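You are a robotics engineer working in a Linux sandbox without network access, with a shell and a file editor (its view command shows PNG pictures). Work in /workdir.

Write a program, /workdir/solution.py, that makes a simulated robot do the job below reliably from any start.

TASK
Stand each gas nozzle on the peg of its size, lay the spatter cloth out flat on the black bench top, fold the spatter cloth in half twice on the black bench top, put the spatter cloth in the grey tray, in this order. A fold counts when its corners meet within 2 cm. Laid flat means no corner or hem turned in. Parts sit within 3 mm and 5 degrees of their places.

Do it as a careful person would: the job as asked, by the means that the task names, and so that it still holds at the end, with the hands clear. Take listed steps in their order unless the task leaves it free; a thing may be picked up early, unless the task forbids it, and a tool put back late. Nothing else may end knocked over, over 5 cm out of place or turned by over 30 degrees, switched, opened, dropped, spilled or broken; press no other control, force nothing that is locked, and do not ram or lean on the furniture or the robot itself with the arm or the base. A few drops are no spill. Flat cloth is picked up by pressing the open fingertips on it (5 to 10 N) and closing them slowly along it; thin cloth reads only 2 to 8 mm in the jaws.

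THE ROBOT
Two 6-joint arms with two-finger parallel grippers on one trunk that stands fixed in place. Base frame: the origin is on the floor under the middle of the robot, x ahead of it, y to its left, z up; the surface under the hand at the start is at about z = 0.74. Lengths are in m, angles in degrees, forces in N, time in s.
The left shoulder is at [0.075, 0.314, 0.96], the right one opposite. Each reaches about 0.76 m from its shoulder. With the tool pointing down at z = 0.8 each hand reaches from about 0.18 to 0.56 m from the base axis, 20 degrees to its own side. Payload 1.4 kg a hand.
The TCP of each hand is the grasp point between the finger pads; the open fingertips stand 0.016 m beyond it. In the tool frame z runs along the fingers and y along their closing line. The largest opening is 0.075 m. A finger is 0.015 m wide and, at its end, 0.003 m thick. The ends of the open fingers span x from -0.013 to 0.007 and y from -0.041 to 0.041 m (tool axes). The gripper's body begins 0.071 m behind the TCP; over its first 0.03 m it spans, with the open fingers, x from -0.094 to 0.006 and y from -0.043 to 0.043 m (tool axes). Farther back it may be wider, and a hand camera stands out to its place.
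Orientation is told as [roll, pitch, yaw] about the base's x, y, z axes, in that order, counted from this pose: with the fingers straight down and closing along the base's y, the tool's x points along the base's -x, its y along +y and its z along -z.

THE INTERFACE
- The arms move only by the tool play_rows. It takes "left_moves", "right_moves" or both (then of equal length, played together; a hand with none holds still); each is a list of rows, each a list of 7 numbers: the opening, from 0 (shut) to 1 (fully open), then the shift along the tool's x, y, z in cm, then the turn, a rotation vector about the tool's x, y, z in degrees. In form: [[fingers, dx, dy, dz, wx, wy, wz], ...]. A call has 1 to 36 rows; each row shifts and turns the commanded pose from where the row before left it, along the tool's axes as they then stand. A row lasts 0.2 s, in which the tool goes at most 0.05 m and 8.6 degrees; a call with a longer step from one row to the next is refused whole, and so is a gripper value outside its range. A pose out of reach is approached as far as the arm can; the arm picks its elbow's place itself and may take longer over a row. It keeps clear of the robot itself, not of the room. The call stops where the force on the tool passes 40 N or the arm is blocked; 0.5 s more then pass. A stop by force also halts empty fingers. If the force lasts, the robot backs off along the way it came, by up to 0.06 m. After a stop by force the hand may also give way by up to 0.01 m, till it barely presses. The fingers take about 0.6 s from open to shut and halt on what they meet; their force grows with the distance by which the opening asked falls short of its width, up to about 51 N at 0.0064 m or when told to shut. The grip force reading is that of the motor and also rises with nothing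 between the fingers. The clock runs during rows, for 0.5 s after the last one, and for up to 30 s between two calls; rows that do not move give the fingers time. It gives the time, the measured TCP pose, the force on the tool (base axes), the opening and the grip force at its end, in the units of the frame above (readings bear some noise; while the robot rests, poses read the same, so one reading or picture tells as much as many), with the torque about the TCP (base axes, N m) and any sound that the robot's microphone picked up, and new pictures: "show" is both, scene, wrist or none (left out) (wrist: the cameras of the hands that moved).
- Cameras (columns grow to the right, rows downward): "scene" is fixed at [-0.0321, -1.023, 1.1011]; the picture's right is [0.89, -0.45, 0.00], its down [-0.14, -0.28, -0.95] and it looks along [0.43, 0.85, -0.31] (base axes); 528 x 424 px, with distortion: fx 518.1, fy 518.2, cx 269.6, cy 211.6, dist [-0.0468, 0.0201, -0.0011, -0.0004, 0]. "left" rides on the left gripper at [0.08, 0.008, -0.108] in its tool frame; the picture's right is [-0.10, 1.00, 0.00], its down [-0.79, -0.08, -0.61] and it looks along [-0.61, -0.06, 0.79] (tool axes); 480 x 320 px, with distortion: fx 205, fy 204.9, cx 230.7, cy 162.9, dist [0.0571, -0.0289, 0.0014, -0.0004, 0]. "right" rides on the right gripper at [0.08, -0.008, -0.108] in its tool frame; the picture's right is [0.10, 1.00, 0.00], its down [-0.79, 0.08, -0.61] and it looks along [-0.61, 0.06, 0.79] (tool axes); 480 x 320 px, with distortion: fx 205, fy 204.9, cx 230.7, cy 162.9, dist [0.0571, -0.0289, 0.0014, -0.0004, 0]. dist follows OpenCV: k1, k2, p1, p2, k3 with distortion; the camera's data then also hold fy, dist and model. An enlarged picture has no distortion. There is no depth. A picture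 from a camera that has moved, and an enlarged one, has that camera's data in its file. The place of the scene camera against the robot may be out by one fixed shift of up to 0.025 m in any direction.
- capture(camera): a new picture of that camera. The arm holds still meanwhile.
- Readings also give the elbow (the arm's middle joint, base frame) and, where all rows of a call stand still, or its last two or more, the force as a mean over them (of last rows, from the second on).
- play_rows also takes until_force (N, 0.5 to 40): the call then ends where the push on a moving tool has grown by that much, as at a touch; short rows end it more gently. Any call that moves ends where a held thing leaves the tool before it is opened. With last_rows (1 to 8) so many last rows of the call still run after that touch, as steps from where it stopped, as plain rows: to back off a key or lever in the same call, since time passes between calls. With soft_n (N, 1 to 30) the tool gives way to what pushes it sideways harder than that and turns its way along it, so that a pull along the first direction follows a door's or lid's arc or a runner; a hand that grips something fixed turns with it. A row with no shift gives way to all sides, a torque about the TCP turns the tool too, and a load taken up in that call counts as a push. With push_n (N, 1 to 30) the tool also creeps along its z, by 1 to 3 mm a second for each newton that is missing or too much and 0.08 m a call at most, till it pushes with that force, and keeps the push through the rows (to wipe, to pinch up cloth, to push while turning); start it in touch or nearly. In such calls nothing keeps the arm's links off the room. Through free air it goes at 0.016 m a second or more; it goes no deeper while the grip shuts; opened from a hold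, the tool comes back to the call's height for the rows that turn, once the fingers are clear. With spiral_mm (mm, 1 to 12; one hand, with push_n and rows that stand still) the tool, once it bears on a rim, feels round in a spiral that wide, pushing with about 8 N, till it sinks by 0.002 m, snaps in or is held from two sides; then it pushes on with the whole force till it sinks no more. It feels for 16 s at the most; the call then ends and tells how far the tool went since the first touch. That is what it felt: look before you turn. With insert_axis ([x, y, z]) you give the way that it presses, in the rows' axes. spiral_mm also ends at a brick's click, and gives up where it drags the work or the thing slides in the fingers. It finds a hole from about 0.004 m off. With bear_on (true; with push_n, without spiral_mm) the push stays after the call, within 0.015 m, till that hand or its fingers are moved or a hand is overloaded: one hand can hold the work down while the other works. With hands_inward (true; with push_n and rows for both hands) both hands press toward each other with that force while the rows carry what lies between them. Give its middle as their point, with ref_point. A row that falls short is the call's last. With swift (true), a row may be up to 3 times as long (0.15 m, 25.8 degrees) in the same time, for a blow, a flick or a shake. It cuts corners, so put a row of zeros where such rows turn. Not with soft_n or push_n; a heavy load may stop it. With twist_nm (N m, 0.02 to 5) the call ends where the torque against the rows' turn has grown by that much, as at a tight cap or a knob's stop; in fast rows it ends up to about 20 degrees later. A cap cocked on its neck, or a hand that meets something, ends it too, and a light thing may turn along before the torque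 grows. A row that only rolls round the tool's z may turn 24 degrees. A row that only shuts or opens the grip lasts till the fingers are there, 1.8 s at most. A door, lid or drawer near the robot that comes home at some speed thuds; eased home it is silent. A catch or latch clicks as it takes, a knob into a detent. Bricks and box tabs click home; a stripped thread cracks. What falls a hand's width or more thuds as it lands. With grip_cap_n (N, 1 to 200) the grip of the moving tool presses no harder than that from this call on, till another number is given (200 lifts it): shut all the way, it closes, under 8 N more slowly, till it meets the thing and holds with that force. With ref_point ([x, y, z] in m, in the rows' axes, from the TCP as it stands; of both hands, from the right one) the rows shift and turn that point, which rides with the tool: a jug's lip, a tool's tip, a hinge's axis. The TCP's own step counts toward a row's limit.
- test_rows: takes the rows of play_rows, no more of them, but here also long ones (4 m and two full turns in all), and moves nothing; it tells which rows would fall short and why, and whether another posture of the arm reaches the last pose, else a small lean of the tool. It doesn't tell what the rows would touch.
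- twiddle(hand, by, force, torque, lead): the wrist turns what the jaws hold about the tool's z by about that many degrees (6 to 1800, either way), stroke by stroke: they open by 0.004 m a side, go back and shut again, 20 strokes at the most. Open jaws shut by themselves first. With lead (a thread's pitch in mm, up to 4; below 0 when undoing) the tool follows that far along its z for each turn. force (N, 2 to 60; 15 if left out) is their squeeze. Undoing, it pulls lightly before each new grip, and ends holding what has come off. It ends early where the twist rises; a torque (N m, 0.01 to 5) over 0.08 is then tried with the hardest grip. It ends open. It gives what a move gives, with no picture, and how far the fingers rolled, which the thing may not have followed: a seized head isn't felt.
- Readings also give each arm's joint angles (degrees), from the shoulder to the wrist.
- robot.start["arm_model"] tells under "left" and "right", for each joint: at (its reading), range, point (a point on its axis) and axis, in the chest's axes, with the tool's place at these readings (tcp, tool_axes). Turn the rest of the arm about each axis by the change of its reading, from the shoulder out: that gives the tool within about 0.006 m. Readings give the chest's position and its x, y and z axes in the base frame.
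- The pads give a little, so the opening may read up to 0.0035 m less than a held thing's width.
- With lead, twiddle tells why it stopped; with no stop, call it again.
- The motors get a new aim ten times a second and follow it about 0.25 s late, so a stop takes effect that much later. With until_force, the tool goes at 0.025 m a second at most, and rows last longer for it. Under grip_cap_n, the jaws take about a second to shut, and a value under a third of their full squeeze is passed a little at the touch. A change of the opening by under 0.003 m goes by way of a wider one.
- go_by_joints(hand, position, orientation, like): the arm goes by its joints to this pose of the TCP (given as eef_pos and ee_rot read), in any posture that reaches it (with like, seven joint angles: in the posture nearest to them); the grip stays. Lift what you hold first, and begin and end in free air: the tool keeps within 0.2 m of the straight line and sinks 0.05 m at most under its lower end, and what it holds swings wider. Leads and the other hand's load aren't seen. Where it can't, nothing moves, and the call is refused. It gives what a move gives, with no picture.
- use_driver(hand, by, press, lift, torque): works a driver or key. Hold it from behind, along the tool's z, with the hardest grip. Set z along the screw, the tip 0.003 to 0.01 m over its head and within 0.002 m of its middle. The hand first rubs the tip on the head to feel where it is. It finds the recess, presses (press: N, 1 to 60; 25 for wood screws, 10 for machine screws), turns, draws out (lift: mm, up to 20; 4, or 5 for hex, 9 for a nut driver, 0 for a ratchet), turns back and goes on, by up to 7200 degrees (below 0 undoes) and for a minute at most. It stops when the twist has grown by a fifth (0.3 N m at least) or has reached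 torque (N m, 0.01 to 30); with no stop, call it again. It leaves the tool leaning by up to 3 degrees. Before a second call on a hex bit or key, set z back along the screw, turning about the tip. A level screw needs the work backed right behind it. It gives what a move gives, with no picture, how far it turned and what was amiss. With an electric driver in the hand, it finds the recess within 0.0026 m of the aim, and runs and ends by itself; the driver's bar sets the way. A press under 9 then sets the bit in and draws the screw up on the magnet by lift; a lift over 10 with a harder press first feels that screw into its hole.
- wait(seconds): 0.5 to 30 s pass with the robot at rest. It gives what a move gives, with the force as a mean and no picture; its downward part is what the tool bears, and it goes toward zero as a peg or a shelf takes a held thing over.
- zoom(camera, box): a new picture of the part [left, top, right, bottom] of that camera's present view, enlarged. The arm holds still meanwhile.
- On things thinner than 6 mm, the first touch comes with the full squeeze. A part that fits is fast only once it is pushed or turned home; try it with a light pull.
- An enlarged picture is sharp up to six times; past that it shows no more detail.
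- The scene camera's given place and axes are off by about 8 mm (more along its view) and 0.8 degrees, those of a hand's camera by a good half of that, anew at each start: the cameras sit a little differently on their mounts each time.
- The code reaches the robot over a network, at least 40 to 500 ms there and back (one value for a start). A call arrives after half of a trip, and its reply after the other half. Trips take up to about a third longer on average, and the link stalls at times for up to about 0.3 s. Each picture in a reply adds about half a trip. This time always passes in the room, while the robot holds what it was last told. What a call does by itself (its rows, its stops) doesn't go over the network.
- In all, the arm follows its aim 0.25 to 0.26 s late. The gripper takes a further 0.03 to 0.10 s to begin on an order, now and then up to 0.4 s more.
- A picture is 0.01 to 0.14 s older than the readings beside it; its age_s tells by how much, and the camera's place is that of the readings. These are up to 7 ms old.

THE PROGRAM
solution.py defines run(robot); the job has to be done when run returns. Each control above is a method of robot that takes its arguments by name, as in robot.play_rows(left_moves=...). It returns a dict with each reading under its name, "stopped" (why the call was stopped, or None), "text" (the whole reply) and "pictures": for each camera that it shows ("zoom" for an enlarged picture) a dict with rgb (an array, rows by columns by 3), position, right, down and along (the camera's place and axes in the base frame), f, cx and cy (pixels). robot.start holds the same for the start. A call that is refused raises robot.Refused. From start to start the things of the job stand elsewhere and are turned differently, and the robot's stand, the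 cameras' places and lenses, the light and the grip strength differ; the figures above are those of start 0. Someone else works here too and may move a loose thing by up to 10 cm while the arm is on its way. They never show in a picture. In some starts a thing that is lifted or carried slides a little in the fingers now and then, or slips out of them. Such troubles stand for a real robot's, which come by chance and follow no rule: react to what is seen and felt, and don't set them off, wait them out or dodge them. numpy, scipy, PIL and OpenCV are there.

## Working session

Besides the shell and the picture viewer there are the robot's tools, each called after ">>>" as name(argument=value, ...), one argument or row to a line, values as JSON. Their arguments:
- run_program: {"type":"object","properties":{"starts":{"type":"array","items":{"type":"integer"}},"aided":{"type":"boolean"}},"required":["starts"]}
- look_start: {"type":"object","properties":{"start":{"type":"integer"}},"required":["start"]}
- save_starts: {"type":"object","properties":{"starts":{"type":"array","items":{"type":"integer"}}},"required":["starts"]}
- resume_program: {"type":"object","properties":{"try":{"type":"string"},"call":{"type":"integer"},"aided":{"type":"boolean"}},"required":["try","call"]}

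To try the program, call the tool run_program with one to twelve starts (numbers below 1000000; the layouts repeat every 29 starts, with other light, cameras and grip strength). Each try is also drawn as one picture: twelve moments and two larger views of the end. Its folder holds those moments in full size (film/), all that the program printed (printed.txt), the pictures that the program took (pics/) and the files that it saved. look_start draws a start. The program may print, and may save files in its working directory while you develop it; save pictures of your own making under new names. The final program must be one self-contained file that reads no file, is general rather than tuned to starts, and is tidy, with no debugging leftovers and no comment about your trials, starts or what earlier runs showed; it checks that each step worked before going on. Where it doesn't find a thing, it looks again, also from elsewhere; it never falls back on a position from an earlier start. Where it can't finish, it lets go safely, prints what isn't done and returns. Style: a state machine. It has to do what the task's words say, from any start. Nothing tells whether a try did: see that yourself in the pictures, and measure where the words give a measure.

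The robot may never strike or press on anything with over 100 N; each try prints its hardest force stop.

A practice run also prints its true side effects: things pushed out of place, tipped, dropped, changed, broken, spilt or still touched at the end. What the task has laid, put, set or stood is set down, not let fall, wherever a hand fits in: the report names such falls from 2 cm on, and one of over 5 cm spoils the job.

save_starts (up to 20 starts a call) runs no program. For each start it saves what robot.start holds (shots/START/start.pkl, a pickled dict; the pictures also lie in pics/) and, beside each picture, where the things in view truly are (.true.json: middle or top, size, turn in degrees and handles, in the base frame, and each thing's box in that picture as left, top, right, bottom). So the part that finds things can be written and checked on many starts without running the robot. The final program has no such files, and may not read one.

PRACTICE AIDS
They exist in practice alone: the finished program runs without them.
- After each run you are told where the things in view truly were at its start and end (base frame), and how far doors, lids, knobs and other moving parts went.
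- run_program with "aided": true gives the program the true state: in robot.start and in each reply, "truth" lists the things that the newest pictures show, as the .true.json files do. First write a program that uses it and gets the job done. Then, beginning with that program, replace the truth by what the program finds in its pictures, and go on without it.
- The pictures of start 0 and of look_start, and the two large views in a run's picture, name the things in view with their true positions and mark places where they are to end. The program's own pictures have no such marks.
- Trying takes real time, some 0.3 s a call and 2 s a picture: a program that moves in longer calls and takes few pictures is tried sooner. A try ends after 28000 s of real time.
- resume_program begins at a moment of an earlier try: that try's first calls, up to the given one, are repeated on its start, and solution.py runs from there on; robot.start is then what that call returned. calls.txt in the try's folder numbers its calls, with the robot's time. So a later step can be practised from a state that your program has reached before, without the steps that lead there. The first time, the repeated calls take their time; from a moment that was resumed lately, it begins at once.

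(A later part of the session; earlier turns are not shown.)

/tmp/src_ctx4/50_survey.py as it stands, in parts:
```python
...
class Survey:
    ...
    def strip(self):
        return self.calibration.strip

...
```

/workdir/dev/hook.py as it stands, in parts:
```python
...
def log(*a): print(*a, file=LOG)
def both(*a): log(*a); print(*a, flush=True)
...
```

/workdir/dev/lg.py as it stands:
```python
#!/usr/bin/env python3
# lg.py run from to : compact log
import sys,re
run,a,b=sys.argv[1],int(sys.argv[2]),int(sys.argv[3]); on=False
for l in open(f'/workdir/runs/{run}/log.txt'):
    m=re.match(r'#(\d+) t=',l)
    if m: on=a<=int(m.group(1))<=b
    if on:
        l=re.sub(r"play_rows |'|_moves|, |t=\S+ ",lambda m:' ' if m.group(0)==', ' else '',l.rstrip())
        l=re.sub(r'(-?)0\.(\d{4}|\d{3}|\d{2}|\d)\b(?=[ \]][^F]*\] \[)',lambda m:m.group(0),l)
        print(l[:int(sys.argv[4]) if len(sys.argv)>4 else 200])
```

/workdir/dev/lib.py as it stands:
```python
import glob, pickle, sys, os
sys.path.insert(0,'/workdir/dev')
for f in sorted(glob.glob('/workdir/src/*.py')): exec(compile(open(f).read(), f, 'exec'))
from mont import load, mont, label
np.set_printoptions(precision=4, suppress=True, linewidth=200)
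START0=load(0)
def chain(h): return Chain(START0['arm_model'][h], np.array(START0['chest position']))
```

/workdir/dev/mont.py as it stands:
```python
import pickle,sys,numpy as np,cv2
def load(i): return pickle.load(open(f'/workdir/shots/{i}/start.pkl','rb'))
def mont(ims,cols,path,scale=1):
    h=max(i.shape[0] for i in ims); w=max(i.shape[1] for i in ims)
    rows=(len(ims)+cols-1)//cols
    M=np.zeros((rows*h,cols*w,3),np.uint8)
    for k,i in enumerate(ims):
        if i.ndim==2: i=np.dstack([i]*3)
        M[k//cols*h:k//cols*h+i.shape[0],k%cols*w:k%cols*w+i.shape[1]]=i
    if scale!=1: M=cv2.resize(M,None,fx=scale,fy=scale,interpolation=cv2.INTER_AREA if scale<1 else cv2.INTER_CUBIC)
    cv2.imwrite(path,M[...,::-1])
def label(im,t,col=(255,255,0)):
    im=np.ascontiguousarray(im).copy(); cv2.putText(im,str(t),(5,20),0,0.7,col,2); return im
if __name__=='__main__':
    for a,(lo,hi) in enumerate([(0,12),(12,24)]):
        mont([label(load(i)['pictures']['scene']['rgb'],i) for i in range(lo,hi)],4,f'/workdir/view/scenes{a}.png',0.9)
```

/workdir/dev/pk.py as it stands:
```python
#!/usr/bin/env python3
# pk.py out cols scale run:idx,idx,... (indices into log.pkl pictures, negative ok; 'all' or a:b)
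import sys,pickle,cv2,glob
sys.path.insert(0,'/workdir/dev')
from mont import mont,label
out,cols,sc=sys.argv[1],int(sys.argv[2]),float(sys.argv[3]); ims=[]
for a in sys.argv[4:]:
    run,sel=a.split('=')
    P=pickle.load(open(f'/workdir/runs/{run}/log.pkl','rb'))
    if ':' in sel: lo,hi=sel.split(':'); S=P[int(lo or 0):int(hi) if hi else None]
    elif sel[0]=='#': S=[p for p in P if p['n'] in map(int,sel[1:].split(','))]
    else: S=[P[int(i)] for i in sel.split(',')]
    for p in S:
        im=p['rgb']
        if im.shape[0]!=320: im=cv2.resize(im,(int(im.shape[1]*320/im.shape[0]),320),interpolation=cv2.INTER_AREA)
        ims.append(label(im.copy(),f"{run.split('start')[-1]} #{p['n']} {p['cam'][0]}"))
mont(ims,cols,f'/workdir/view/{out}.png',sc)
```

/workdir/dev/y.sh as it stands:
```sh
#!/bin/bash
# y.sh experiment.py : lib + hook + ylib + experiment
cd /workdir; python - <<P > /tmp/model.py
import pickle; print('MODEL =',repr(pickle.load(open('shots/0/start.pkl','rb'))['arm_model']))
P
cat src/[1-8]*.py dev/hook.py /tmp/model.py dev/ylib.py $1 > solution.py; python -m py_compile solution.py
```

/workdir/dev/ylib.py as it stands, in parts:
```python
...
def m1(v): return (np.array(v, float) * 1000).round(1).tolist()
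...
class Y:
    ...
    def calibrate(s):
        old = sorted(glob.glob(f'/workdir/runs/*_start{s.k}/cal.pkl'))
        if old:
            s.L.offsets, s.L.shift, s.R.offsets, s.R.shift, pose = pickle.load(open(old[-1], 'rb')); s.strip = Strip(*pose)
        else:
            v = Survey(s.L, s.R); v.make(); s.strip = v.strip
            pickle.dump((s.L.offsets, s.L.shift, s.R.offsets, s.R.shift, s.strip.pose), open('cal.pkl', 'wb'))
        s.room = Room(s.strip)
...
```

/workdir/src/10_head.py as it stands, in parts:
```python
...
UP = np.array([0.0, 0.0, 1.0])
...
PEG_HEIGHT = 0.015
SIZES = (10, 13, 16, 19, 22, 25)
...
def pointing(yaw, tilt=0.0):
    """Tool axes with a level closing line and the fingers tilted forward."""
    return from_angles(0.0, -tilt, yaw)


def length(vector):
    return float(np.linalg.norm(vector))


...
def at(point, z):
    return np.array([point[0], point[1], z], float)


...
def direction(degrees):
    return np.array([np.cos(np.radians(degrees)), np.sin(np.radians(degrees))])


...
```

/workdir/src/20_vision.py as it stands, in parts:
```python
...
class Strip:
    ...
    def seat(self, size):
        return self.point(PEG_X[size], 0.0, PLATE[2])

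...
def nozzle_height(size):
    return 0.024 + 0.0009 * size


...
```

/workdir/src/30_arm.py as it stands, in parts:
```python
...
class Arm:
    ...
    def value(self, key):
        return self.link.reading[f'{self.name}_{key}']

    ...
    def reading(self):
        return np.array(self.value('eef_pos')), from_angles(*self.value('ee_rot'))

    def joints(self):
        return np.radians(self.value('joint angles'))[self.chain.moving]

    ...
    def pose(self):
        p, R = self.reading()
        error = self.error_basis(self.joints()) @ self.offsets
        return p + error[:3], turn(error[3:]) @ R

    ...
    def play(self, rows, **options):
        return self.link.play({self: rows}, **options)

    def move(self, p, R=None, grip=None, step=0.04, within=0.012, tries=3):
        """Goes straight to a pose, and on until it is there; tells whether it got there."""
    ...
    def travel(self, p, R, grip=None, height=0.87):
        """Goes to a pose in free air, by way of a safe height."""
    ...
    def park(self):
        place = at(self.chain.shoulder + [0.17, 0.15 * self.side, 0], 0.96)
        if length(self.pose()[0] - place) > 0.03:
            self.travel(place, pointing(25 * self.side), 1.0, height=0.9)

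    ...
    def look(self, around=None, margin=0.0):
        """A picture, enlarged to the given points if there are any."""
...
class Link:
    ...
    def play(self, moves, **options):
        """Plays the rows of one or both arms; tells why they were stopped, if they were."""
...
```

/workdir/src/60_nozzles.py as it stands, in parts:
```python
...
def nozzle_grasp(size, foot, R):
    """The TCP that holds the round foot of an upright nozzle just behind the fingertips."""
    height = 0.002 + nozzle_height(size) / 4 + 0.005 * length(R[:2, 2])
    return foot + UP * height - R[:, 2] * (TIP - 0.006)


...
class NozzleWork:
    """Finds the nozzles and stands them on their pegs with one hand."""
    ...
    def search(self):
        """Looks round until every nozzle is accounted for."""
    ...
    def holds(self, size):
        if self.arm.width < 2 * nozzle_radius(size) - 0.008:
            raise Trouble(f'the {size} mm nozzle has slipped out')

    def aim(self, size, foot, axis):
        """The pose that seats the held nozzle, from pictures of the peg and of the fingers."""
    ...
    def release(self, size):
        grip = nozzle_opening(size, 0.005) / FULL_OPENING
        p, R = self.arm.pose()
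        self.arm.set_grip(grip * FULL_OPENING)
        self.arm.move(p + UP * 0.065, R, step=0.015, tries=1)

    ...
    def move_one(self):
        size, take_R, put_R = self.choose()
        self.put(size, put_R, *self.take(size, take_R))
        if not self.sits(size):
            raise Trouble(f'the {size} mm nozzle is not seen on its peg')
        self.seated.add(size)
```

>>> resume_program(
  try="037_start2",
  call=271,
  aided=true,
)

```text
start 2: the program ran to its end; ended at 416 s after 13 calls; force stops 0; side effects: gas nozzle is still touched; picture: runs/040_start2/film.png
truly, at the start (base frame, m): ten millimetre gas nozzle middle [0.421, 0.461, 0.756], turned -51.0 degrees; thirteen millimetre gas nozzle middle [0.381, 0.414, 0.758], turned 133.0 degrees; sixteen millimetre gas nozzle middle [0.37, 0.327, 0.759], turned -24.0 degrees; nineteen millimetre gas nozzle middle [0.494, 0.387, 0.761], turned 112.0 degrees; twenty-two millimetre gas nozzle middle [0.334, 0.464, 0.762], turned -111.0 degrees; twenty-five millimetre gas nozzle middle [0.301, 0.36, 0.763], turned 32.0 degrees; spatter cloth middle [0.414, -0.014, 0.745], its own corners [[0.381, -0.046, 0.744], [0.294, -0.241, 0.741], [0.309, -0.109, 0.742], [0.571, 0.214, 0.765]], 52% lying open; black bench top top [0.55, -0.03, 0.74], turned -90.0 degrees; grey tray top [0.408, -0.443, 0.744], turned -104.0 degrees; wide bush middle [0.395, 0.79, 0.757], turned -90.0 degrees; corner boss middle [0.45, 0.79, 0.757], turned -90.0 degrees; wide bush middle [0.395, 0.84, 0.757], turned -90.0 degrees; slotted top plate middle [0.32, 0.885, 0.766], turned -90.0 degrees; corner boss middle [0.5, 0.79, 0.757], turned -90.0 degrees
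truly, at the end (base frame, m): ten millimetre gas nozzle middle [0.421, 0.461, 0.756], turned -51.0 degrees; thirteen millimetre gas nozzle middle [0.381, 0.414, 0.758], turned 133.0 degrees; sixteen millimetre gas nozzle middle [0.357, 0.378, 0.813], turned -35.0 degrees; nineteen millimetre gas nozzle middle [0.444, 0.26, 0.775], turned 110.0 degrees; twenty-two millimetre gas nozzle middle [0.497, 0.26, 0.776], turned -106.0 degrees; twenty-five millimetre gas nozzle middle [0.542, 0.262, 0.785], turned 64.0 degrees; spatter cloth middle [0.414, -0.014, 0.745], its own corners [[0.381, -0.046, 0.744], [0.294, -0.241, 0.741], [0.309, -0.109, 0.742], [0.571, 0.214, 0.765]], 52% lying open; grey tray top [0.408, -0.443, 0.744], turned -104.0 degrees; grey tray middle [0.408, -0.443, 0.757], turned -104.0 degrees; nozzle leaflet middle [0.733, 0.195, 0.873], turned -86.0 degrees; wide bush middle [0.395, 0.79, 0.757], turned -90.0 degrees
gripped 21.9 [358, 376, 746] []
[('sixteen millimetre gas nozzle', ['name', 'centre', 'size', 'yaw', 'tilt', 'foot_top_z'])]
up 21.9 [355, 374, 750] []
up 21.9 [357, 375, 762] []
up 21.9 [356, 374, 774] []
up 21.9 [356, 375, 786] []
up 21.9 [356, 375, 799] []
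real 20
```

```bash
cd /workdir; python dev/pk.py a 3 0.8 040_start2=2:8
```

```text
(no output)
```

View /workdir/view/a.png

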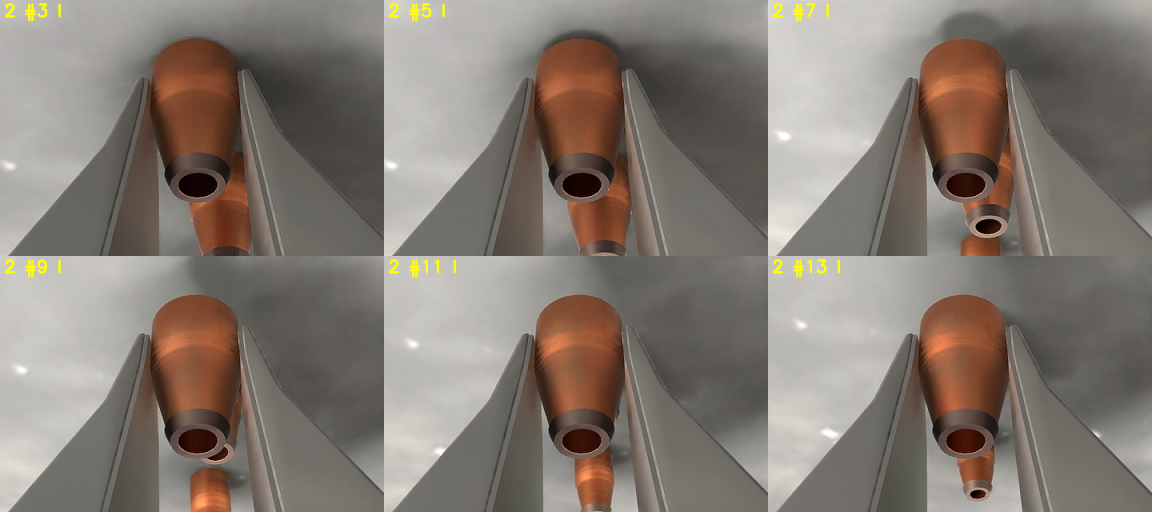

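```bash
cd /workdir; cat > dev/y3.py <<'E'
def sr(v, n=1, w=(0,0,0)):
    R = y.L.reading()[1]
    return [[y.L.grip, *(R.T @ np.array(v, float) / 10 / n), *(R.T @ np.array(w, float) / n)]] * n
def go(y):
    y.calibrate(); L = y.L; y.R.park()
    for P in ([.36, .26, .83], [.52, .26, .83]):
        L.travel(np.array(P), pointing(0, 0), 0.5); p0 = L.reading()[0]; q0 = L.joints()
        def series(tag, rows, n):
            out = []
            for k in range(n):
                L.play(rows(k) if callable(rows) else rows); out.append(' '.join(f'{v:.1f}' for v in (*m1(L.reading()[0] - p0), L.value('ee_rot')[1])))
                log('   q', np.degrees(L.joints() - q0).round(1))
            both(tag, ' | '.join(out))
        Z = sr([0,0,0])
        series('b15', sr([0,0,15], 2) + Z + sr([0,0,-15], 4), 4)
        series('b40', sr([0,0,40], 2) + Z + sr([0,0,-40], 4), 3)
        series('b40slow', sr([0,0,40], 2) + Z + sr([0,0,-40], 16), 3)
        series('b40slow+1x', sr([1,0,40], 2) + Z + sr([0,0,-40], 16), 4)
        series('creep z', sr([0,0,-1]), 14)
        series('still', Z * 5, 2)
        series('creep x', sr([-1,0,0]), 14)
        def dither(k):
            rows = sr([1,0,0]); last = np.zeros(5)
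            for i in range(25):
                a = (1 - i / 24) * (-1) ** (i // 2); now = np.array([8, 6, 8, 2, 2]) * a
                if i % 2 == 0: d = now - last; last = now; rows += sr(d[:3], 1, (d[3], d[4], 0))
                else: rows += Z
            return rows
        series('dither+1x', dither, 4)
E
dev/y.sh dev/y3.py
```

```text
(no output)
```

>>> run_program(
  starts=[2],
  aided=true,
)

```text
start 2: the program ran to its end; ended at 211 s after 102 calls; force stops 0; side effects: none; picture: runs/041_start2/film.png
truly, at the start (base frame, m): ten millimetre gas nozzle middle [0.421, 0.461, 0.756], turned -51.0 degrees; thirteen millimetre gas nozzle middle [0.381, 0.414, 0.758], turned 133.0 degrees; sixteen millimetre gas nozzle middle [0.37, 0.327, 0.759], turned -24.0 degrees; nineteen millimetre gas nozzle middle [0.494, 0.387, 0.761], turned 112.0 degrees; twenty-two millimetre gas nozzle middle [0.334, 0.464, 0.762], turned -111.0 degrees; twenty-five millimetre gas nozzle middle [0.301, 0.36, 0.763], turned 32.0 degrees; spatter cloth middle [0.414, -0.014, 0.745], its own corners [[0.381, -0.046, 0.744], [0.294, -0.241, 0.741], [0.309, -0.109, 0.742], [0.571, 0.214, 0.765]], 52% lying open; black bench top top [0.55, -0.03, 0.74], turned -90.0 degrees; grey tray top [0.408, -0.443, 0.744], turned -104.0 degrees; wide bush middle [0.395, 0.79, 0.757], turned -90.0 degrees; corner boss middle [0.45, 0.79, 0.757], turned -90.0 degrees; wide bush middle [0.395, 0.84, 0.757], turned -90.0 degrees; slotted top plate middle [0.32, 0.885, 0.766], turned -90.0 degrees; corner boss middle [0.5, 0.79, 0.757], turned -90.0 degrees
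truly, at the end (base frame, m): ten millimetre gas nozzle middle [0.421, 0.461, 0.756], turned -51.0 degrees; thirteen millimetre gas nozzle middle [0.381, 0.414, 0.758], turned 133.0 degrees; sixteen millimetre gas nozzle middle [0.37, 0.327, 0.759], turned -24.0 degrees; nineteen millimetre gas nozzle middle [0.494, 0.387, 0.761], turned 112.0 degrees; twenty-two millimetre gas nozzle middle [0.334, 0.464, 0.762], turned -111.0 degrees; twenty-five millimetre gas nozzle middle [0.301, 0.36, 0.763], turned 32.0 degrees; spatter cloth middle [0.414, -0.014, 0.745], its own corners [[0.381, -0.046, 0.744], [0.294, -0.241, 0.741], [0.309, -0.109, 0.742], [0.571, 0.214, 0.765]], 52% lying open; black bench top top [0.55, -0.03, 0.74], turned -90.0 degrees; grey tray top [0.408, -0.443, 0.744], turned -104.0 degrees; nozzle leaflet middle [0.733, 0.195, 0.873], turned -86.0 degrees; grey tray middle [0.408, -0.443, 0.757], turned -104.0 degrees
b15 0.0 0.4 -1.4 -0.3 | 1.2 1.2 -0.8 -0.4 | 1.2 0.5 -0.7 -0.3 | 2.0 0.4 -0.2 -0.4
b40 2.4 0.9 -0.9 -0.3 | 0.4 0.4 -1.9 -0.3 | 0.7 0.0 -0.3 -0.3
b40slow 0.6 1.3 -2.1 -0.2 | 1.7 1.1 -0.5 -0.3 | 0.9 0.9 -1.8 -0.3
b40slow+1x 2.3 1.0 0.0 -0.3 | 3.5 0.6 -0.7 -0.3 | 4.2 1.2 -0.2 -0.3 | 7.2 1.0 -0.6 -0.4
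creep z 5.7 1.2 -2.0 -0.2 | 5.8 1.0 -2.6 -0.2 | 5.5 1.5 -3.6 -0.2 | 5.5 1.4 -5.2 -0.2 | 5.4 1.5 -6.1 -0.2 | 5.3 1.5 -6.2 -0.2 | 5.7 1.3 -7.5 -0.3 | 5.7 1.4 -8.9 -0.3 | 5.6 1.3 -9.8 -0.4 | 5.9 1.6 -10.9 -0.3 | 4.9 2.0 -12.1 -0.2 | 4.8 2.0 -12.3 -0.2 | 4.5 1.4 -13.7 -0.3 | 4.6 2.0 -15.7 -0.2
still 4.5 2.0 -15.7 -0.1 | 4.5 2.0 -15.7 -0.1
creep x 3.9 1.9 -16.0 -0.1 | 2.7 1.7 -17.1 0.0 | 1.2 2.3 -17.6 0.3 | 1.4 1.7 -17.6 0.2 | -0.3 1.8 -19.0 0.4 | -1.9 2.1 -19.7 0.6 | -2.9 2.0 -20.2 0.7 | -2.9 2.0 -20.2 0.7 | -4.7 2.5 -20.1 0.9 | -6.3 2.6 -19.9 0.8 | -6.7 2.3 -20.2 0.9 | -8.5 2.5 -20.3 0.9 | -9.9 2.7 -20.6 0.9 | -10.8 2.7 -20.9 1.0
dither+1x -11.4 7.1 -18.6 0.4 | -11.8 7.8 -17.2 0.4 | -15.1 10.9 -18.3 0.3 | -16.0 12.8 -17.2 0.4
b15 0.9 -1.1 -0.5 0.7 | 2.3 0.2 2.7 0.5 | 3.1 -1.1 1.4 0.4 | 3.4 -1.3 1.2 0.4
b40 0.2 -1.3 -6.4 1.3 | -2.7 -1.3 -10.4 2.0 | -0.6 -2.1 -10.9 2.1
b40slow 0.9 -1.7 -5.7 1.5 | 0.2 -1.3 -6.6 1.6 | 1.8 -1.5 -4.1 1.3
b40slow+1x 2.3 -0.5 -8.9 1.6 | 3.0 -0.3 -10.3 1.9 | 4.3 0.1 -8.9 1.9 | 7.4 0.5 -7.1 1.6
creep z 8.0 0.3 -7.3 1.5 | 7.6 -0.2 -9.5 1.6 | 7.4 0.1 -9.8 1.7 | 8.1 0.4 -10.5 1.5 | 7.0 -0.2 -12.3 1.7 | 8.4 0.1 -12.6 1.4 | 8.3 0.3 -12.6 1.4 | 6.8 0.8 -16.2 1.8 | 5.9 0.7 -19.0 1.9 | 5.2 0.9 -20.7 2.1 | 5.9 0.8 -20.9 1.9 | 5.9 0.9 -20.9 1.9 | 6.3 0.8 -21.1 1.8 | 6.3 0.9 -21.1 1.8
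still 6.4 0.9 -21.0 1.8 | 6.5 0.8 -21.2 1.8
creep x 6.7 0.7 -22.7 1.7 | 4.7 0.8 -24.9 2.1 | 3.2 1.0 -25.3 2.2 | 1.7 1.1 -25.7 2.2 | 0.1 1.0 -26.1 2.2 | -0.3 0.9 -25.3 2.2 | -1.4 1.0 -25.4 2.2 | -1.6 1.1 -25.4 2.2 | -3.0 1.0 -25.4 2.2 | -4.9 0.8 -24.4 2.2 | -5.1 1.3 -25.5 2.2 | -7.0 1.2 -25.6 2.1 | -7.2 1.3 -25.8 2.2 | -8.9 1.4 -25.6 2.2
dither+1x -7.4 1.9 -18.8 1.3 | -11.7 5.6 -22.8 1.8 | -10.7 8.2 -16.6 1.4 | -11.7 9.9 -17.5 1.2
real 212
```

```bash
cd /workdir; cat > dev/y4.py <<'E'
SEED = 0
def creep(arm, v):
    R = arm.reading()[1]; arm.play([[0.0, *(R.T @ np.array(v) * 100), 0, 0, 0]])
NAMES = dict(zip(SIZES, 'ten thirteen sixteen nineteen twenty-two twenty-five'.split()))
def true_off(N, size):
    y.L.look(); T = y.spy.pics[-1]['truth']
    t = [t for t in T if t['name'].startswith(NAMES[size] + ' millimetre gas')]
    if not t: return None
    t = t[0]; c = np.array(t.get('centre', t.get('middle')))
    return m1(c - N.strip.seat(size) - UP * nozzle_height(size) / 2), t.get('tilt')
def insert(N, home, R, size, off):
    arm = y.L; top = home + UP * PEG_HEIGHT + off; n0 = y.spy.n
    E = lambda: top - arm.pose()[0]
    arm.move(top + UP * .01, R, step=.004, tries=1)
    for k in range(12):
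        e = E(); dz = np.clip(e[2] + .0025, -.002, .001)
        if length(e[:2]) < .0007 and dz > -.001: break
        creep(arm, at(np.clip(.55 * e, -.002, .002), dz))
    log('   above', m1(-E()), true_off(N, size)); s = f'a{k}'
    z0, sent = arm.pose()[0][2], 0.0
    lag = lambda: arm.pose()[0][2] - z0 + sent
    for k in range(12):
        creep(arm, at(.5 * E(), -.0015)); sent += .0015
        if lag() > .004 or E()[2] > .006: break
    t = true_off(N, size); log('   touch', m1(-E()), t, m1(lag())); s += f' e{m1(-E())} T{t}'
    if E()[2] < .006:
        zc = arm.pose()[0][2]
        pts = [np.zeros(2)] + [direction(a) * .0015 for a in range(0, 360, 60)] + [direction(a) * .003 for a in range(0, 360, 30)]
        for i, q in enumerate(pts):
            for _ in range(3):
                e = E()[:2] + q
                if length(e) < .0006 and _: break
                dz = -.001 if arm.value('ft_force')[2] < 3 else .0007 if arm.value('ft_force')[2] > 7 else 0
                creep(arm, at(np.clip(.7 * e, -.0015, .0015), dz))
                if arm.pose()[0][2] < zc - .003: break
            log('   pt', i, m1(q), m1(-E()), true_off(N, size) if size in (25, 13) else '')
            if arm.pose()[0][2] < zc - .003: break
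        s += f' pt{i}'
    for k in range(8):
        z = arm.pose()[0][2]; creep(arm, [0, 0, -.003])
        if arm.value('ft_force')[2] > 8 and z - arm.pose()[0][2] < .001: break
    t = true_off(N, size); log('   end', m1(arm.pose()[0] - home), t)
    both(size, f't{round(np.degrees(np.arccos(-R[2,2])))}', s.replace(', ', ','), f'z{m1(arm.pose()[0] - home)[2]} Tz{t and t[0][2]} c{y.spy.n - n0}')
    return (arm.pose()[0] - home)[2] < .007
def put(N, size, R, foot, axis):
    arm = N.arm; home = N.strip.seat(size) - R @ foot
    arm.travel(home + UP * 0.065, R, height=0.84)
    for k in range(2):
        N.holds(size)
        arm.move(home + UP * (PEG_HEIGHT + 0.018), R, step=0.012, within=0.004, tries=2); N.holds(size)
        home, R = N.aim(size, foot, axis)
        if insert(N, home, R, size, np.zeros(3)): break
    N.release(size)
def nozzles2(y):
    NozzleWork.put = put
    N = NozzleWork(y.L, y.strip, y.room); y.R.park(); N.search()
    for _ in range(7):
        if len(N.seated) == 6: break
        try:
            if not N.loose: N.search()
            if not N.loose: break
            N.move_one()
        except Trouble as t:
            both(f"#{y.spy.n}", 'TROUBLE', t); N.search()
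    y.L.park()
def go(y):
    y.calibrate(); nozzles2(y)
E
sed -i 's/height = 0.002 + nozzle_height(size) \/ 4 + 0.005/height = nozzle_height(size) \/ 4 + 0.005/' src/60_nozzles.py; dev/y.sh dev/y4.py
```

```text
(no output)
```

>>> run_program(
  starts=[1,6,20,26],
  aided=true,
)

```text
start 1: the program ran to its end; ended at 471 s after 409 calls; force stops 1, the hardest at 40 N; side effects: none; picture: runs/042_start1/film.png
truly, at the start (base frame, m): ten millimetre gas nozzle middle [0.388, 0.447, 0.756], turned -37.0 degrees; thirteen millimetre gas nozzle middle [0.467, 0.362, 0.758], turned -84.0 degrees; sixteen millimetre gas nozzle middle [0.412, 0.398, 0.759], turned -49.0 degrees; nineteen millimetre gas nozzle middle [0.491, 0.42, 0.761], turned -2.0 degrees; twenty-two millimetre gas nozzle middle [0.573, 0.395, 0.762], turned 152.0 degrees; twenty-five millimetre gas nozzle middle [0.499, 0.472, 0.763], turned 113.0 degrees; spatter cloth middle [0.43, 0.041, 0.745], its own corners [[0.397, 0.009, 0.744], [0.306, -0.185, 0.741], [0.324, -0.053, 0.742], [0.591, 0.266, 0.765]], 51% lying open; black bench top top [0.55, 0.02, 0.74], turned -90.0 degrees; grey tray top [0.436, -0.385, 0.744], turned -109.0 degrees
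truly, at the end (base frame, m): ten millimetre gas nozzle middle [0.402, 0.431, 0.749], turned 46.0 degrees; thirteen millimetre gas nozzle middle [0.338, 0.31, 0.772], turned -101.0 degrees; sixteen millimetre gas nozzle middle [0.391, 0.31, 0.773], turned -23.0 degrees; nineteen millimetre gas nozzle middle [0.444, 0.309, 0.775], turned -6.0 degrees; twenty-two millimetre gas nozzle middle [0.497, 0.309, 0.776], turned 153.0 degrees; twenty-five millimetre gas nozzle middle [0.551, 0.309, 0.777], turned 73.0 degrees; spatter cloth middle [0.43, 0.041, 0.745], its own corners [[0.397, 0.009, 0.744], [0.306, -0.185, 0.741], [0.324, -0.053, 0.742], [0.591, 0.266, 0.765]], 51% lying open; black bench top top [0.55, 0.02, 0.74], turned -90.0 degrees; grey tray top [0.436, -0.385, 0.744], turned -109.0 degrees; grey tray middle [0.436, -0.385, 0.757], turned -109.0 degrees
25 t10 a6 e[0.6,0.5,-3.9] T([-1.5,7.2,12.8],0) pt1 z0.1 Tz2.8 c30
22 t20 a6 e[0.4,0.4,-6.6] T([-2.5,6.5,12.1],0) z-1.3 Tz3.1 c24
19 t10 a5 e[-0.6,-0.0,-8.1] T([-2.5,6.7,9.5],0) z-0.3 Tz3.5 c24
16 t3 a4 e[-0.4,-0.1,-6.9] T([-2.5,6.0,7.8],1) z3.2 Tz2.8 c20
10 t3 a4 e[-0.3,0.1,1.8] T([-0.5,3.5,17.5],2) pt18 z16.8 Tz17.5 c67
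10 t3 a8 e[0.4,-0.3,1.6] T([0.5,4.5,17.5],4) pt18 z16.5 Tz17.5 c71
#335 TROUBLE the 10 mm nozzle is not seen on its peg
13 t2 a3 e[-0.3,-0.3,-7.0] T([-1.5,6.2,7.2],3) z3.9 Tz3.2 c20
real 697

start 6: the program ran to its end; ended at 271 s after 338 calls; force stops 0; side effects: none; picture: runs/042_start6/film.png
truly, at the start (base frame, m): ten millimetre gas nozzle middle [0.524, 0.439, 0.756], turned 126.0 degrees; thirteen millimetre gas nozzle middle [0.65, 0.454, 0.758], turned 172.0 degrees; sixteen millimetre gas nozzle middle [0.439, 0.428, 0.759], turned -138.0 degrees; nineteen millimetre gas nozzle middle [0.31, 0.47, 0.761], turned 123.0 degrees; twenty-two millimetre gas nozzle middle [0.426, 0.492, 0.762], turned -53.0 degrees; twenty-five millimetre gas nozzle middle [0.329, 0.597, 0.763], turned 134.0 degrees; spatter cloth middle [0.445, 0.08, 0.745], its own corners [[0.406, 0.056, 0.744], [0.279, -0.116, 0.741], [0.322, 0.01, 0.742], [0.648, 0.268, 0.765]], 51% lying open; black bench top top [0.6, 0.07, 0.74], turned -90.0 degrees; grey tray top [0.451, -0.37, 0.744], turned -90.0 degrees; grey tray middle [0.451, -0.37, 0.757], turned -90.0 degrees
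truly, at the end (base frame, m): ten millimetre gas nozzle middle [0.335, 0.36, 0.77], turned 80.0 degrees; thirteen millimetre gas nozzle middle [0.388, 0.36, 0.772], turned 178.0 degrees; sixteen millimetre gas nozzle middle [0.441, 0.359, 0.773], turned 164.0 degrees; nineteen millimetre gas nozzle middle [0.276, 0.531, 0.751], turned -129.0 degrees; twenty-two millimetre gas nozzle middle [0.547, 0.36, 0.776], turned -55.0 degrees; twenty-five millimetre gas nozzle middle [0.6, 0.36, 0.777], turned 132.0 degrees; spatter cloth middle [0.445, 0.08, 0.745], its own corners [[0.406, 0.056, 0.744], [0.279, -0.116, 0.741], [0.322, 0.01, 0.742], [0.648, 0.268, 0.765]], 51% lying open; black bench top top [0.6, 0.07, 0.74], turned -90.0 degrees; grey tray top [0.451, -0.37, 0.744], turned -90.0 degrees; grey tray middle [0.451, -0.37, 0.757], turned -90.0 degrees
25 t23 a2 e[1.2,0.8,2.3] T([-2.2,8.4,21.8],3) pt2 z-0.9 Tz3.8 c27
22 t9 a7 e[-0.4,0.7,-0.9] T([-0.2,5.4,14.1],1) pt1 z2.0 Tz3.1 c27
#110 TROUBLE the 19 mm nozzle has slipped out
16 t3 a4 e[1.6,0.3,2.8] T([0.8,2.5,18.8],3) pt6 z2.2 Tz3.8 c38
13 t36 a4 e[0.3,0.1,-7.8] T([-1.2,3.6,10.2],1) z0.2 Tz3.2 c18
10 t1 a5 e[-0.1,0.2,2.4] T([0.8,3.7,17.5],1) pt17 z3.3 Tz3.5 c68
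real 438

start 20: the program ran to its end; ended at 248 s after 326 calls; force stops 0; side effects: none; picture: runs/042_start20/film.png
truly, at the start (base frame, m): ten millimetre gas nozzle middle [0.322, 0.466, 0.756], turned 17.0 degrees; thirteen millimetre gas nozzle middle [0.444, 0.328, 0.758], turned 23.0 degrees; sixteen millimetre gas nozzle middle [0.313, 0.325, 0.759], turned -15.0 degrees; nineteen millimetre gas nozzle middle [0.311, 0.389, 0.761], turned -18.0 degrees; twenty-two millimetre gas nozzle middle [0.527, 0.513, 0.762], turned -100.0 degrees; twenty-five millimetre gas nozzle middle [0.459, 0.384, 0.763], turned -45.0 degrees; spatter cloth middle [0.449, -0.036, 0.745], its own corners [[0.407, -0.058, 0.744], [0.271, -0.222, 0.741], [0.322, -0.099, 0.742], [0.665, 0.135, 0.764]], 52% lying open; black bench top top [0.55, -0.03, 0.74], turned -90.0 degrees; grey tray top [0.451, -0.444, 0.744], turned -88.0 degrees; nozzle leaflet middle [0.711, 0.342, 0.873], turned -89.0 degrees
truly, at the end (base frame, m): ten millimetre gas nozzle middle [0.285, 0.26, 0.77], turned 14.0 degrees; thirteen millimetre gas nozzle middle [0.338, 0.26, 0.772], turned 21.0 degrees; sixteen millimetre gas nozzle middle [0.39, 0.26, 0.773], turned -18.0 degrees; nineteen millimetre gas nozzle middle [0.444, 0.26, 0.775], turned 3.0 degrees; twenty-two millimetre gas nozzle middle [0.496, 0.26, 0.776], turned -101.0 degrees; twenty-five millimetre gas nozzle middle [0.55, 0.26, 0.777], turned -91.0 degrees; spatter cloth middle [0.449, -0.036, 0.745], its own corners [[0.407, -0.058, 0.744], [0.271, -0.222, 0.741], [0.322, -0.099, 0.742], [0.665, 0.135, 0.764]], 52% lying open; black bench top top [0.55, -0.03, 0.74], turned -90.0 degrees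; grey tray top [0.451, -0.444, 0.744], turned -88.0 degrees; grey tray middle [0.451, -0.444, 0.757], turned -88.0 degrees
25 t0 a3 e[1.0,-0.2,1.3] T([3.4,1.7,16.8],0) pt16 z1.9 Tz3.8 c86
22 t8 a3 e[0.1,-0.1,-7.1] T([2.4,4.4,9.1],2) z1.2 Tz3.1 c23
#169 TROUBLE the 19 mm nozzle has slipped out
19 t10 a4 e[-0.1,0.1,-6.5] T([1.4,4.1,10.5],0) z0.9 Tz3.5 c20
16 t1 a7 e[0.3,0.4,-6.3] T([2.4,3.9,8.8],1) z2.2 Tz2.8 c24
13 t2 a6 e[-0.3,-0.2,-6.4] T([1.4,4.6,6.2],2) z5.9 Tz3.2 c20
10 t1 a11 e[-0.9,2.0,-8.3] T([2.4,2.3,4.5],4) z5.3 Tz3.5 c20
real 432

start 26: the program ran to its end; ended at 366 s after 336 calls; force stops 0; side effects: none; picture: runs/042_start26/film.png
truly, at the start (base frame, m): ten millimetre gas nozzle middle [0.401, 0.4, 0.756], turned -73.0 degrees; thirteen millimetre gas nozzle middle [0.32, 0.406, 0.758], turned 57.0 degrees; sixteen millimetre gas nozzle middle [0.377, 0.469, 0.759], turned 83.0 degrees; nineteen millimetre gas nozzle middle [0.273, 0.432, 0.761], turned -87.0 degrees; twenty-two millimetre gas nozzle middle [0.229, 0.371, 0.762], turned 40.0 degrees; twenty-five millimetre gas nozzle middle [0.28, 0.31, 0.763], turned -149.0 degrees; spatter cloth middle [0.391, -0.102, 0.745], its own corners [[0.352, -0.128, 0.744], [0.232, -0.305, 0.741], [0.271, -0.177, 0.742], [0.587, 0.092, 0.765]], 51% lying open; black bench top top [0.5, -0.08, 0.74], turned -90.0 degrees; grey tray top [0.376, -0.462, 0.744], turned -82.0 degrees; nozzle leaflet middle [0.695, 0.247, 0.873], turned -91.0 degrees
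truly, at the end (base frame, m): ten millimetre gas nozzle middle [0.235, 0.21, 0.77], turned -82.0 degrees; thirteen millimetre gas nozzle middle [0.288, 0.21, 0.772], turned 54.0 degrees; sixteen millimetre gas nozzle middle [0.341, 0.21, 0.773], turned 87.0 degrees; nineteen millimetre gas nozzle middle [0.394, 0.21, 0.775], turned -84.0 degrees; twenty-two millimetre gas nozzle middle [0.447, 0.21, 0.776], turned 43.0 degrees; twenty-five millimetre gas nozzle middle [0.5, 0.21, 0.777], turned -154.0 degrees; spatter cloth middle [0.391, -0.102, 0.745], its own corners [[0.352, -0.128, 0.744], [0.232, -0.305, 0.741], [0.271, -0.177, 0.742], [0.587, 0.092, 0.765]], 51% lying open; black bench top top [0.5, -0.08, 0.74], turned -90.0 degrees; grey tray top [0.376, -0.462, 0.744], turned -82.0 degrees; grey tray middle [0.376, -0.462, 0.757], turned -82.0 degrees; wide bush middle [0.345, 0.74, 0.757], turned -90.0 degrees; corner boss middle [0.4, 0.74, 0.757], turned -90.0 degrees; corner boss middle [0.45, 0.74, 0.757], turned -90.0 degrees
25 t3 a6 e[-0.1,-0.0,-1.5] T([-0.2,1.5,15.8],2) pt1 z-0.3 Tz3.8 c29
#56 TROUBLE the 25 mm nozzle is not seen on its peg
22 t0 a4 e[-0.3,-0.2,-6.9] T([0.8,-0.0,9.1],0) z0.5 Tz3.1 c23
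19 t9 a4 e[0.3,0.2,-2.3] T([1.8,0.4,14.5],2) pt1 z0.5 Tz3.5 c23
16 t1 a4 e[-0.5,-0.3,-6.1] T([0.8,0.9,8.8],2) z2.9 Tz3.8 c19
13 t2 a3 e[-0.6,-0.6,-7.6] T([0.8,-0.6,7.2],2) z3.5 Tz3.2 c17
10 t2 a6 e[0.2,-0.2,3.2] T([3.8,0.9,17.5],2) pt15 z4.4 Tz3.5 c62
real 554
```

```bash
cd /workdir; cat dev/crop.py | head -30; grep -n "capture\|zoom" runs/037_start3/log.txt | cut -d' ' -f1,3,5 | cut -d: -f2- | tr '\n' ' ' | sed "s/'//g; s/[{},]//g; s/capture/c/g; s/zoom/z/g" | cut -c1-1500
```

```text
#!/usr/bin/env python3
# crop.py out cols run=idx ... : scene pictures rectified to a top view of the cloth area
exec(open('/workdir/dev/lib.py').read())
import os
out,cols=sys.argv[1],int(sys.argv[2]); ims=[]
for a in sys.argv[3:]:
    run,sel=a.split('='); P=pickle.load(open(f'/workdir/runs/{run}/log.pkl','rb'))
    by=[t['top'][1] for p in P for t in (p['truth'] or []) if t['name'].startswith('black')][0]
    S=[p for p in P if p['cam']=='scene']
    for i in sel.split(','):
        if int(i)>=len(S): continue
        p=S[int(i)]; v=View(p); g=Grid([.15,by-float(os.environ.get('Y',.32))],[.76,by+.34],float(os.environ.get('S',.002)))
        im,_=v.from_above(v.rgb,g,.742); im=im[::-1,::-1].copy()
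        ims.append(label(im,f"{run.split('start')[-1]} #{p['n']}"))
mont(ims,cols,f'/workdir/view/{out}.png',1.0)
#1 c left #2 c right #5 c right #8 c left #9 c left #11 z left #20 z right #35 c scene #38 c left #39 c left #41 z left #42 z right #54 c scene #57 c left #58 c left #60 z left #61 z right #73 z right #84 c scene #87 c left #88 c left #90 z left #91 z right #108 z right #119 z right #127 z left #128 z right #130 z left #131 z right #136 c scene #140 c left #141 c left #155 c scene #159 c left #160 c left #162 c left #163 c left #165 c left #166 c left #168 c left #169 c left #171 z left #172 z right #189 z left #190 z right #207 z left #208 z right 
```

```bash
cd /workdir; S=.0018 python dev/crop.py a 4 037_start3=0,1,2,3 037_start5=0,1,2 037_start1=2,3,4 037_start14=2,3
```

```text
(no output)
```

View /workdir/view/a.png

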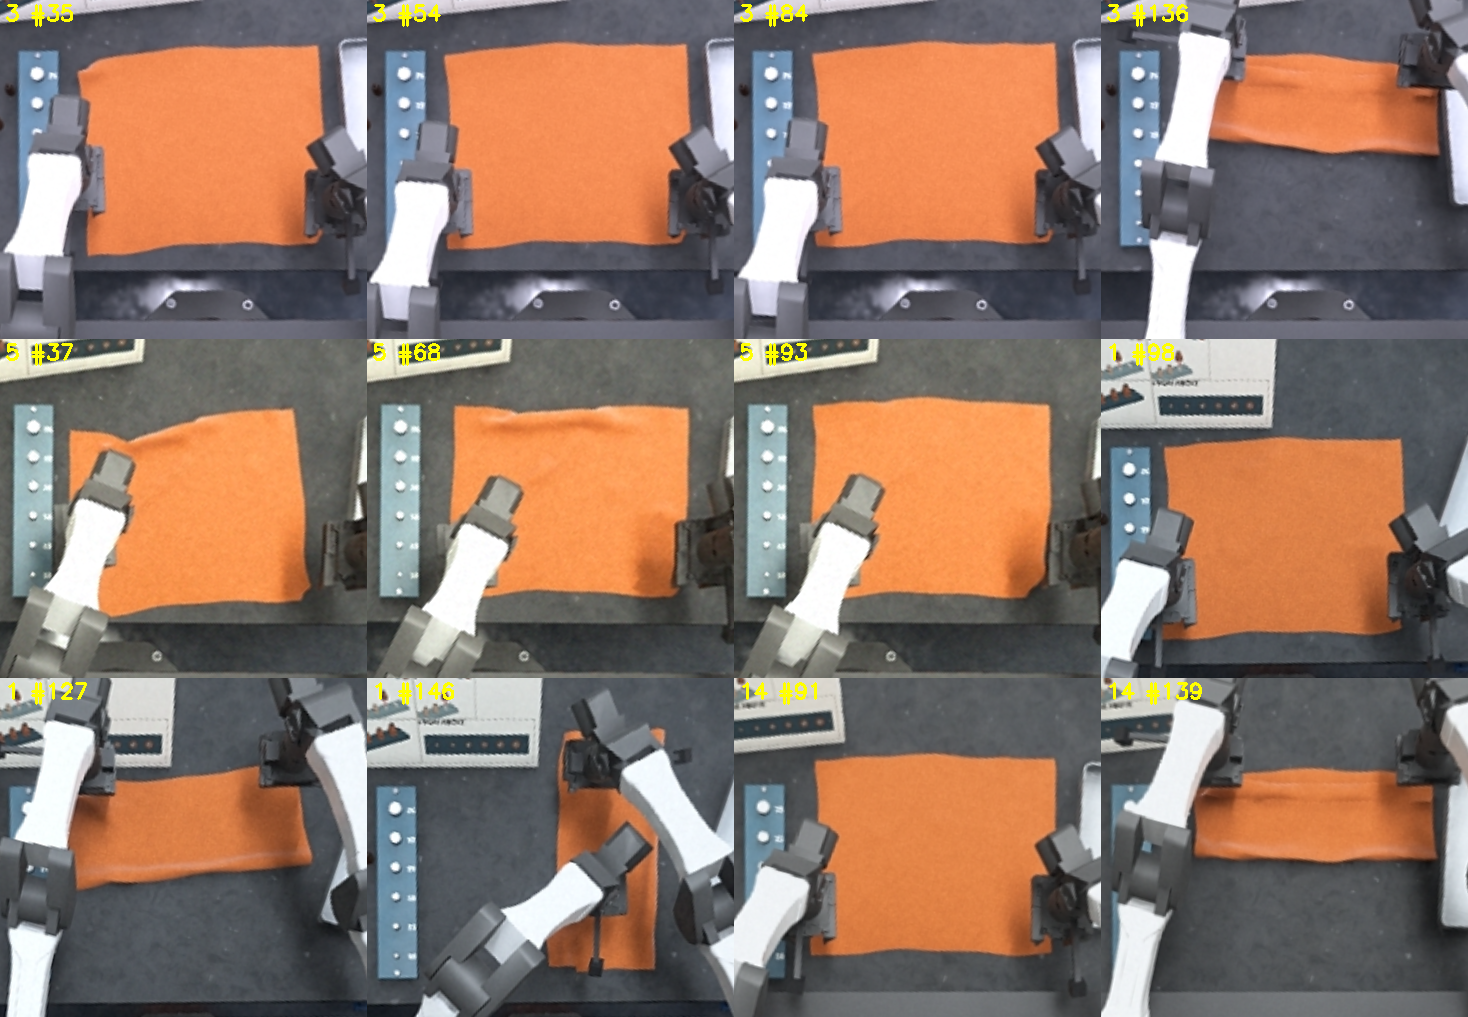

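```bash
cd /workdir; python dev/lg.py 037_start3 125 136 210; grep -A1 "^#84 laid\|^#136 f1" runs/037_start3/log.txt | grep corners; python dev/pk.py a 3 0.9 037_start3=#127,128,130,131,140 037_start14=#143 037_start1=#118,119,121,122,131,132
```

```text
#125 {right: 3} | r [0.2808 -0.1193 0.757] [-2.1 -1.6 92.2] F[-0.3 1.4 2.3] w0.0022 8.8
#125 pinch [(r 2.2)]
   tips off [[6 1 1]]
#126 {left: 13 right: 13} | l [0.4712 0.2667 0.9282] [1.9 -0.9 -89.0] F[-2.7 -2.1 -1.8] w0.0019 20.0 | r [0.4624 -0.1373 0.9159] [0.6 -4.0 92.0] F[-4.6 1.0 -0.3] w0.0021 8.5
#127 zoom {camera: left box: [264 0 458 129]}
#128 zoom {camera: right box: [0 0 211 140]}
#129 {left: 11 right: 11} | l [0.5668 0.2486 0.8149] [0.4 -0.3 -91.2] F[-3.4 -1.1 -0.7] w0.0019 19.5 | r [0.5398 -0.1567 0.8123] [0.1 -3.0 89.3] F[-4.3 0.7 0.1] w0.0021 7.7
#130 zoom {camera: left box: [204 11 414 151]}
#131 zoom {camera: right box: [34 3 255 151]}
#132 {left: 5 right: 5} | l [0.6043 0.251 0.7765] [10.4 1.0 -91.0] F[2.8 -4.0 0.8] w0.0019 19.9 | r [0.582 -0.1533 0.774] [-9.4 -2.0 89.7] F[1.8 2.6 0.0] w0.0021 7.9
#133 {left: 1 right: 1} | l [0.6027 0.2509 0.7744] [10.2 1.3 -90.5] F[0.7 -2.2 0.5] w0.0019 20.0 | r [0.5815 -0.1529 0.7738] [-9.3 -2.0 89.7] F[-1.9 2.1 0.2] w0.0021 8.0
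#134 {left: 5 right: 5} | l [0.6025 0.2658 0.7762] [10.3 4.2 -89.3] F[-2.8 0.1 -0.1] w0.0298 0.0 | r [0.579 -0.1691 0.7728] [-8.5 1.6 88.8] F[-0.8 0.9 -0.1] w0.0298 0.0
#135 {left: 4 right: 4} | l [0.5982 0.2664 0.8418] [8.9 4.5 -89.4] F[-1.2 0.4 -1.3] w0.0298 0.1 | r [0.5779 -0.1696 0.847] [-8.2 1.7 88.8] F[-0.8 0.9 0.1] w0.0298 0.1
#136 capture {camera: scene}
#136 f1 gaps [-41 -5] [-52 2] 0.48 20
   corners [[594 252 754] [565 -176 745] [617 -178 741] [635 257 741]]
  used [21 30] moved [[-2 0] [2 11]]
   corners [[296, 282, 741], [322, -138, 741], [659, -149, 741], [643, 288, 741]]
   corners [[594, 252, 754], [565, -176, 745], [617, -178, 741], [635, 257, 741]]
```

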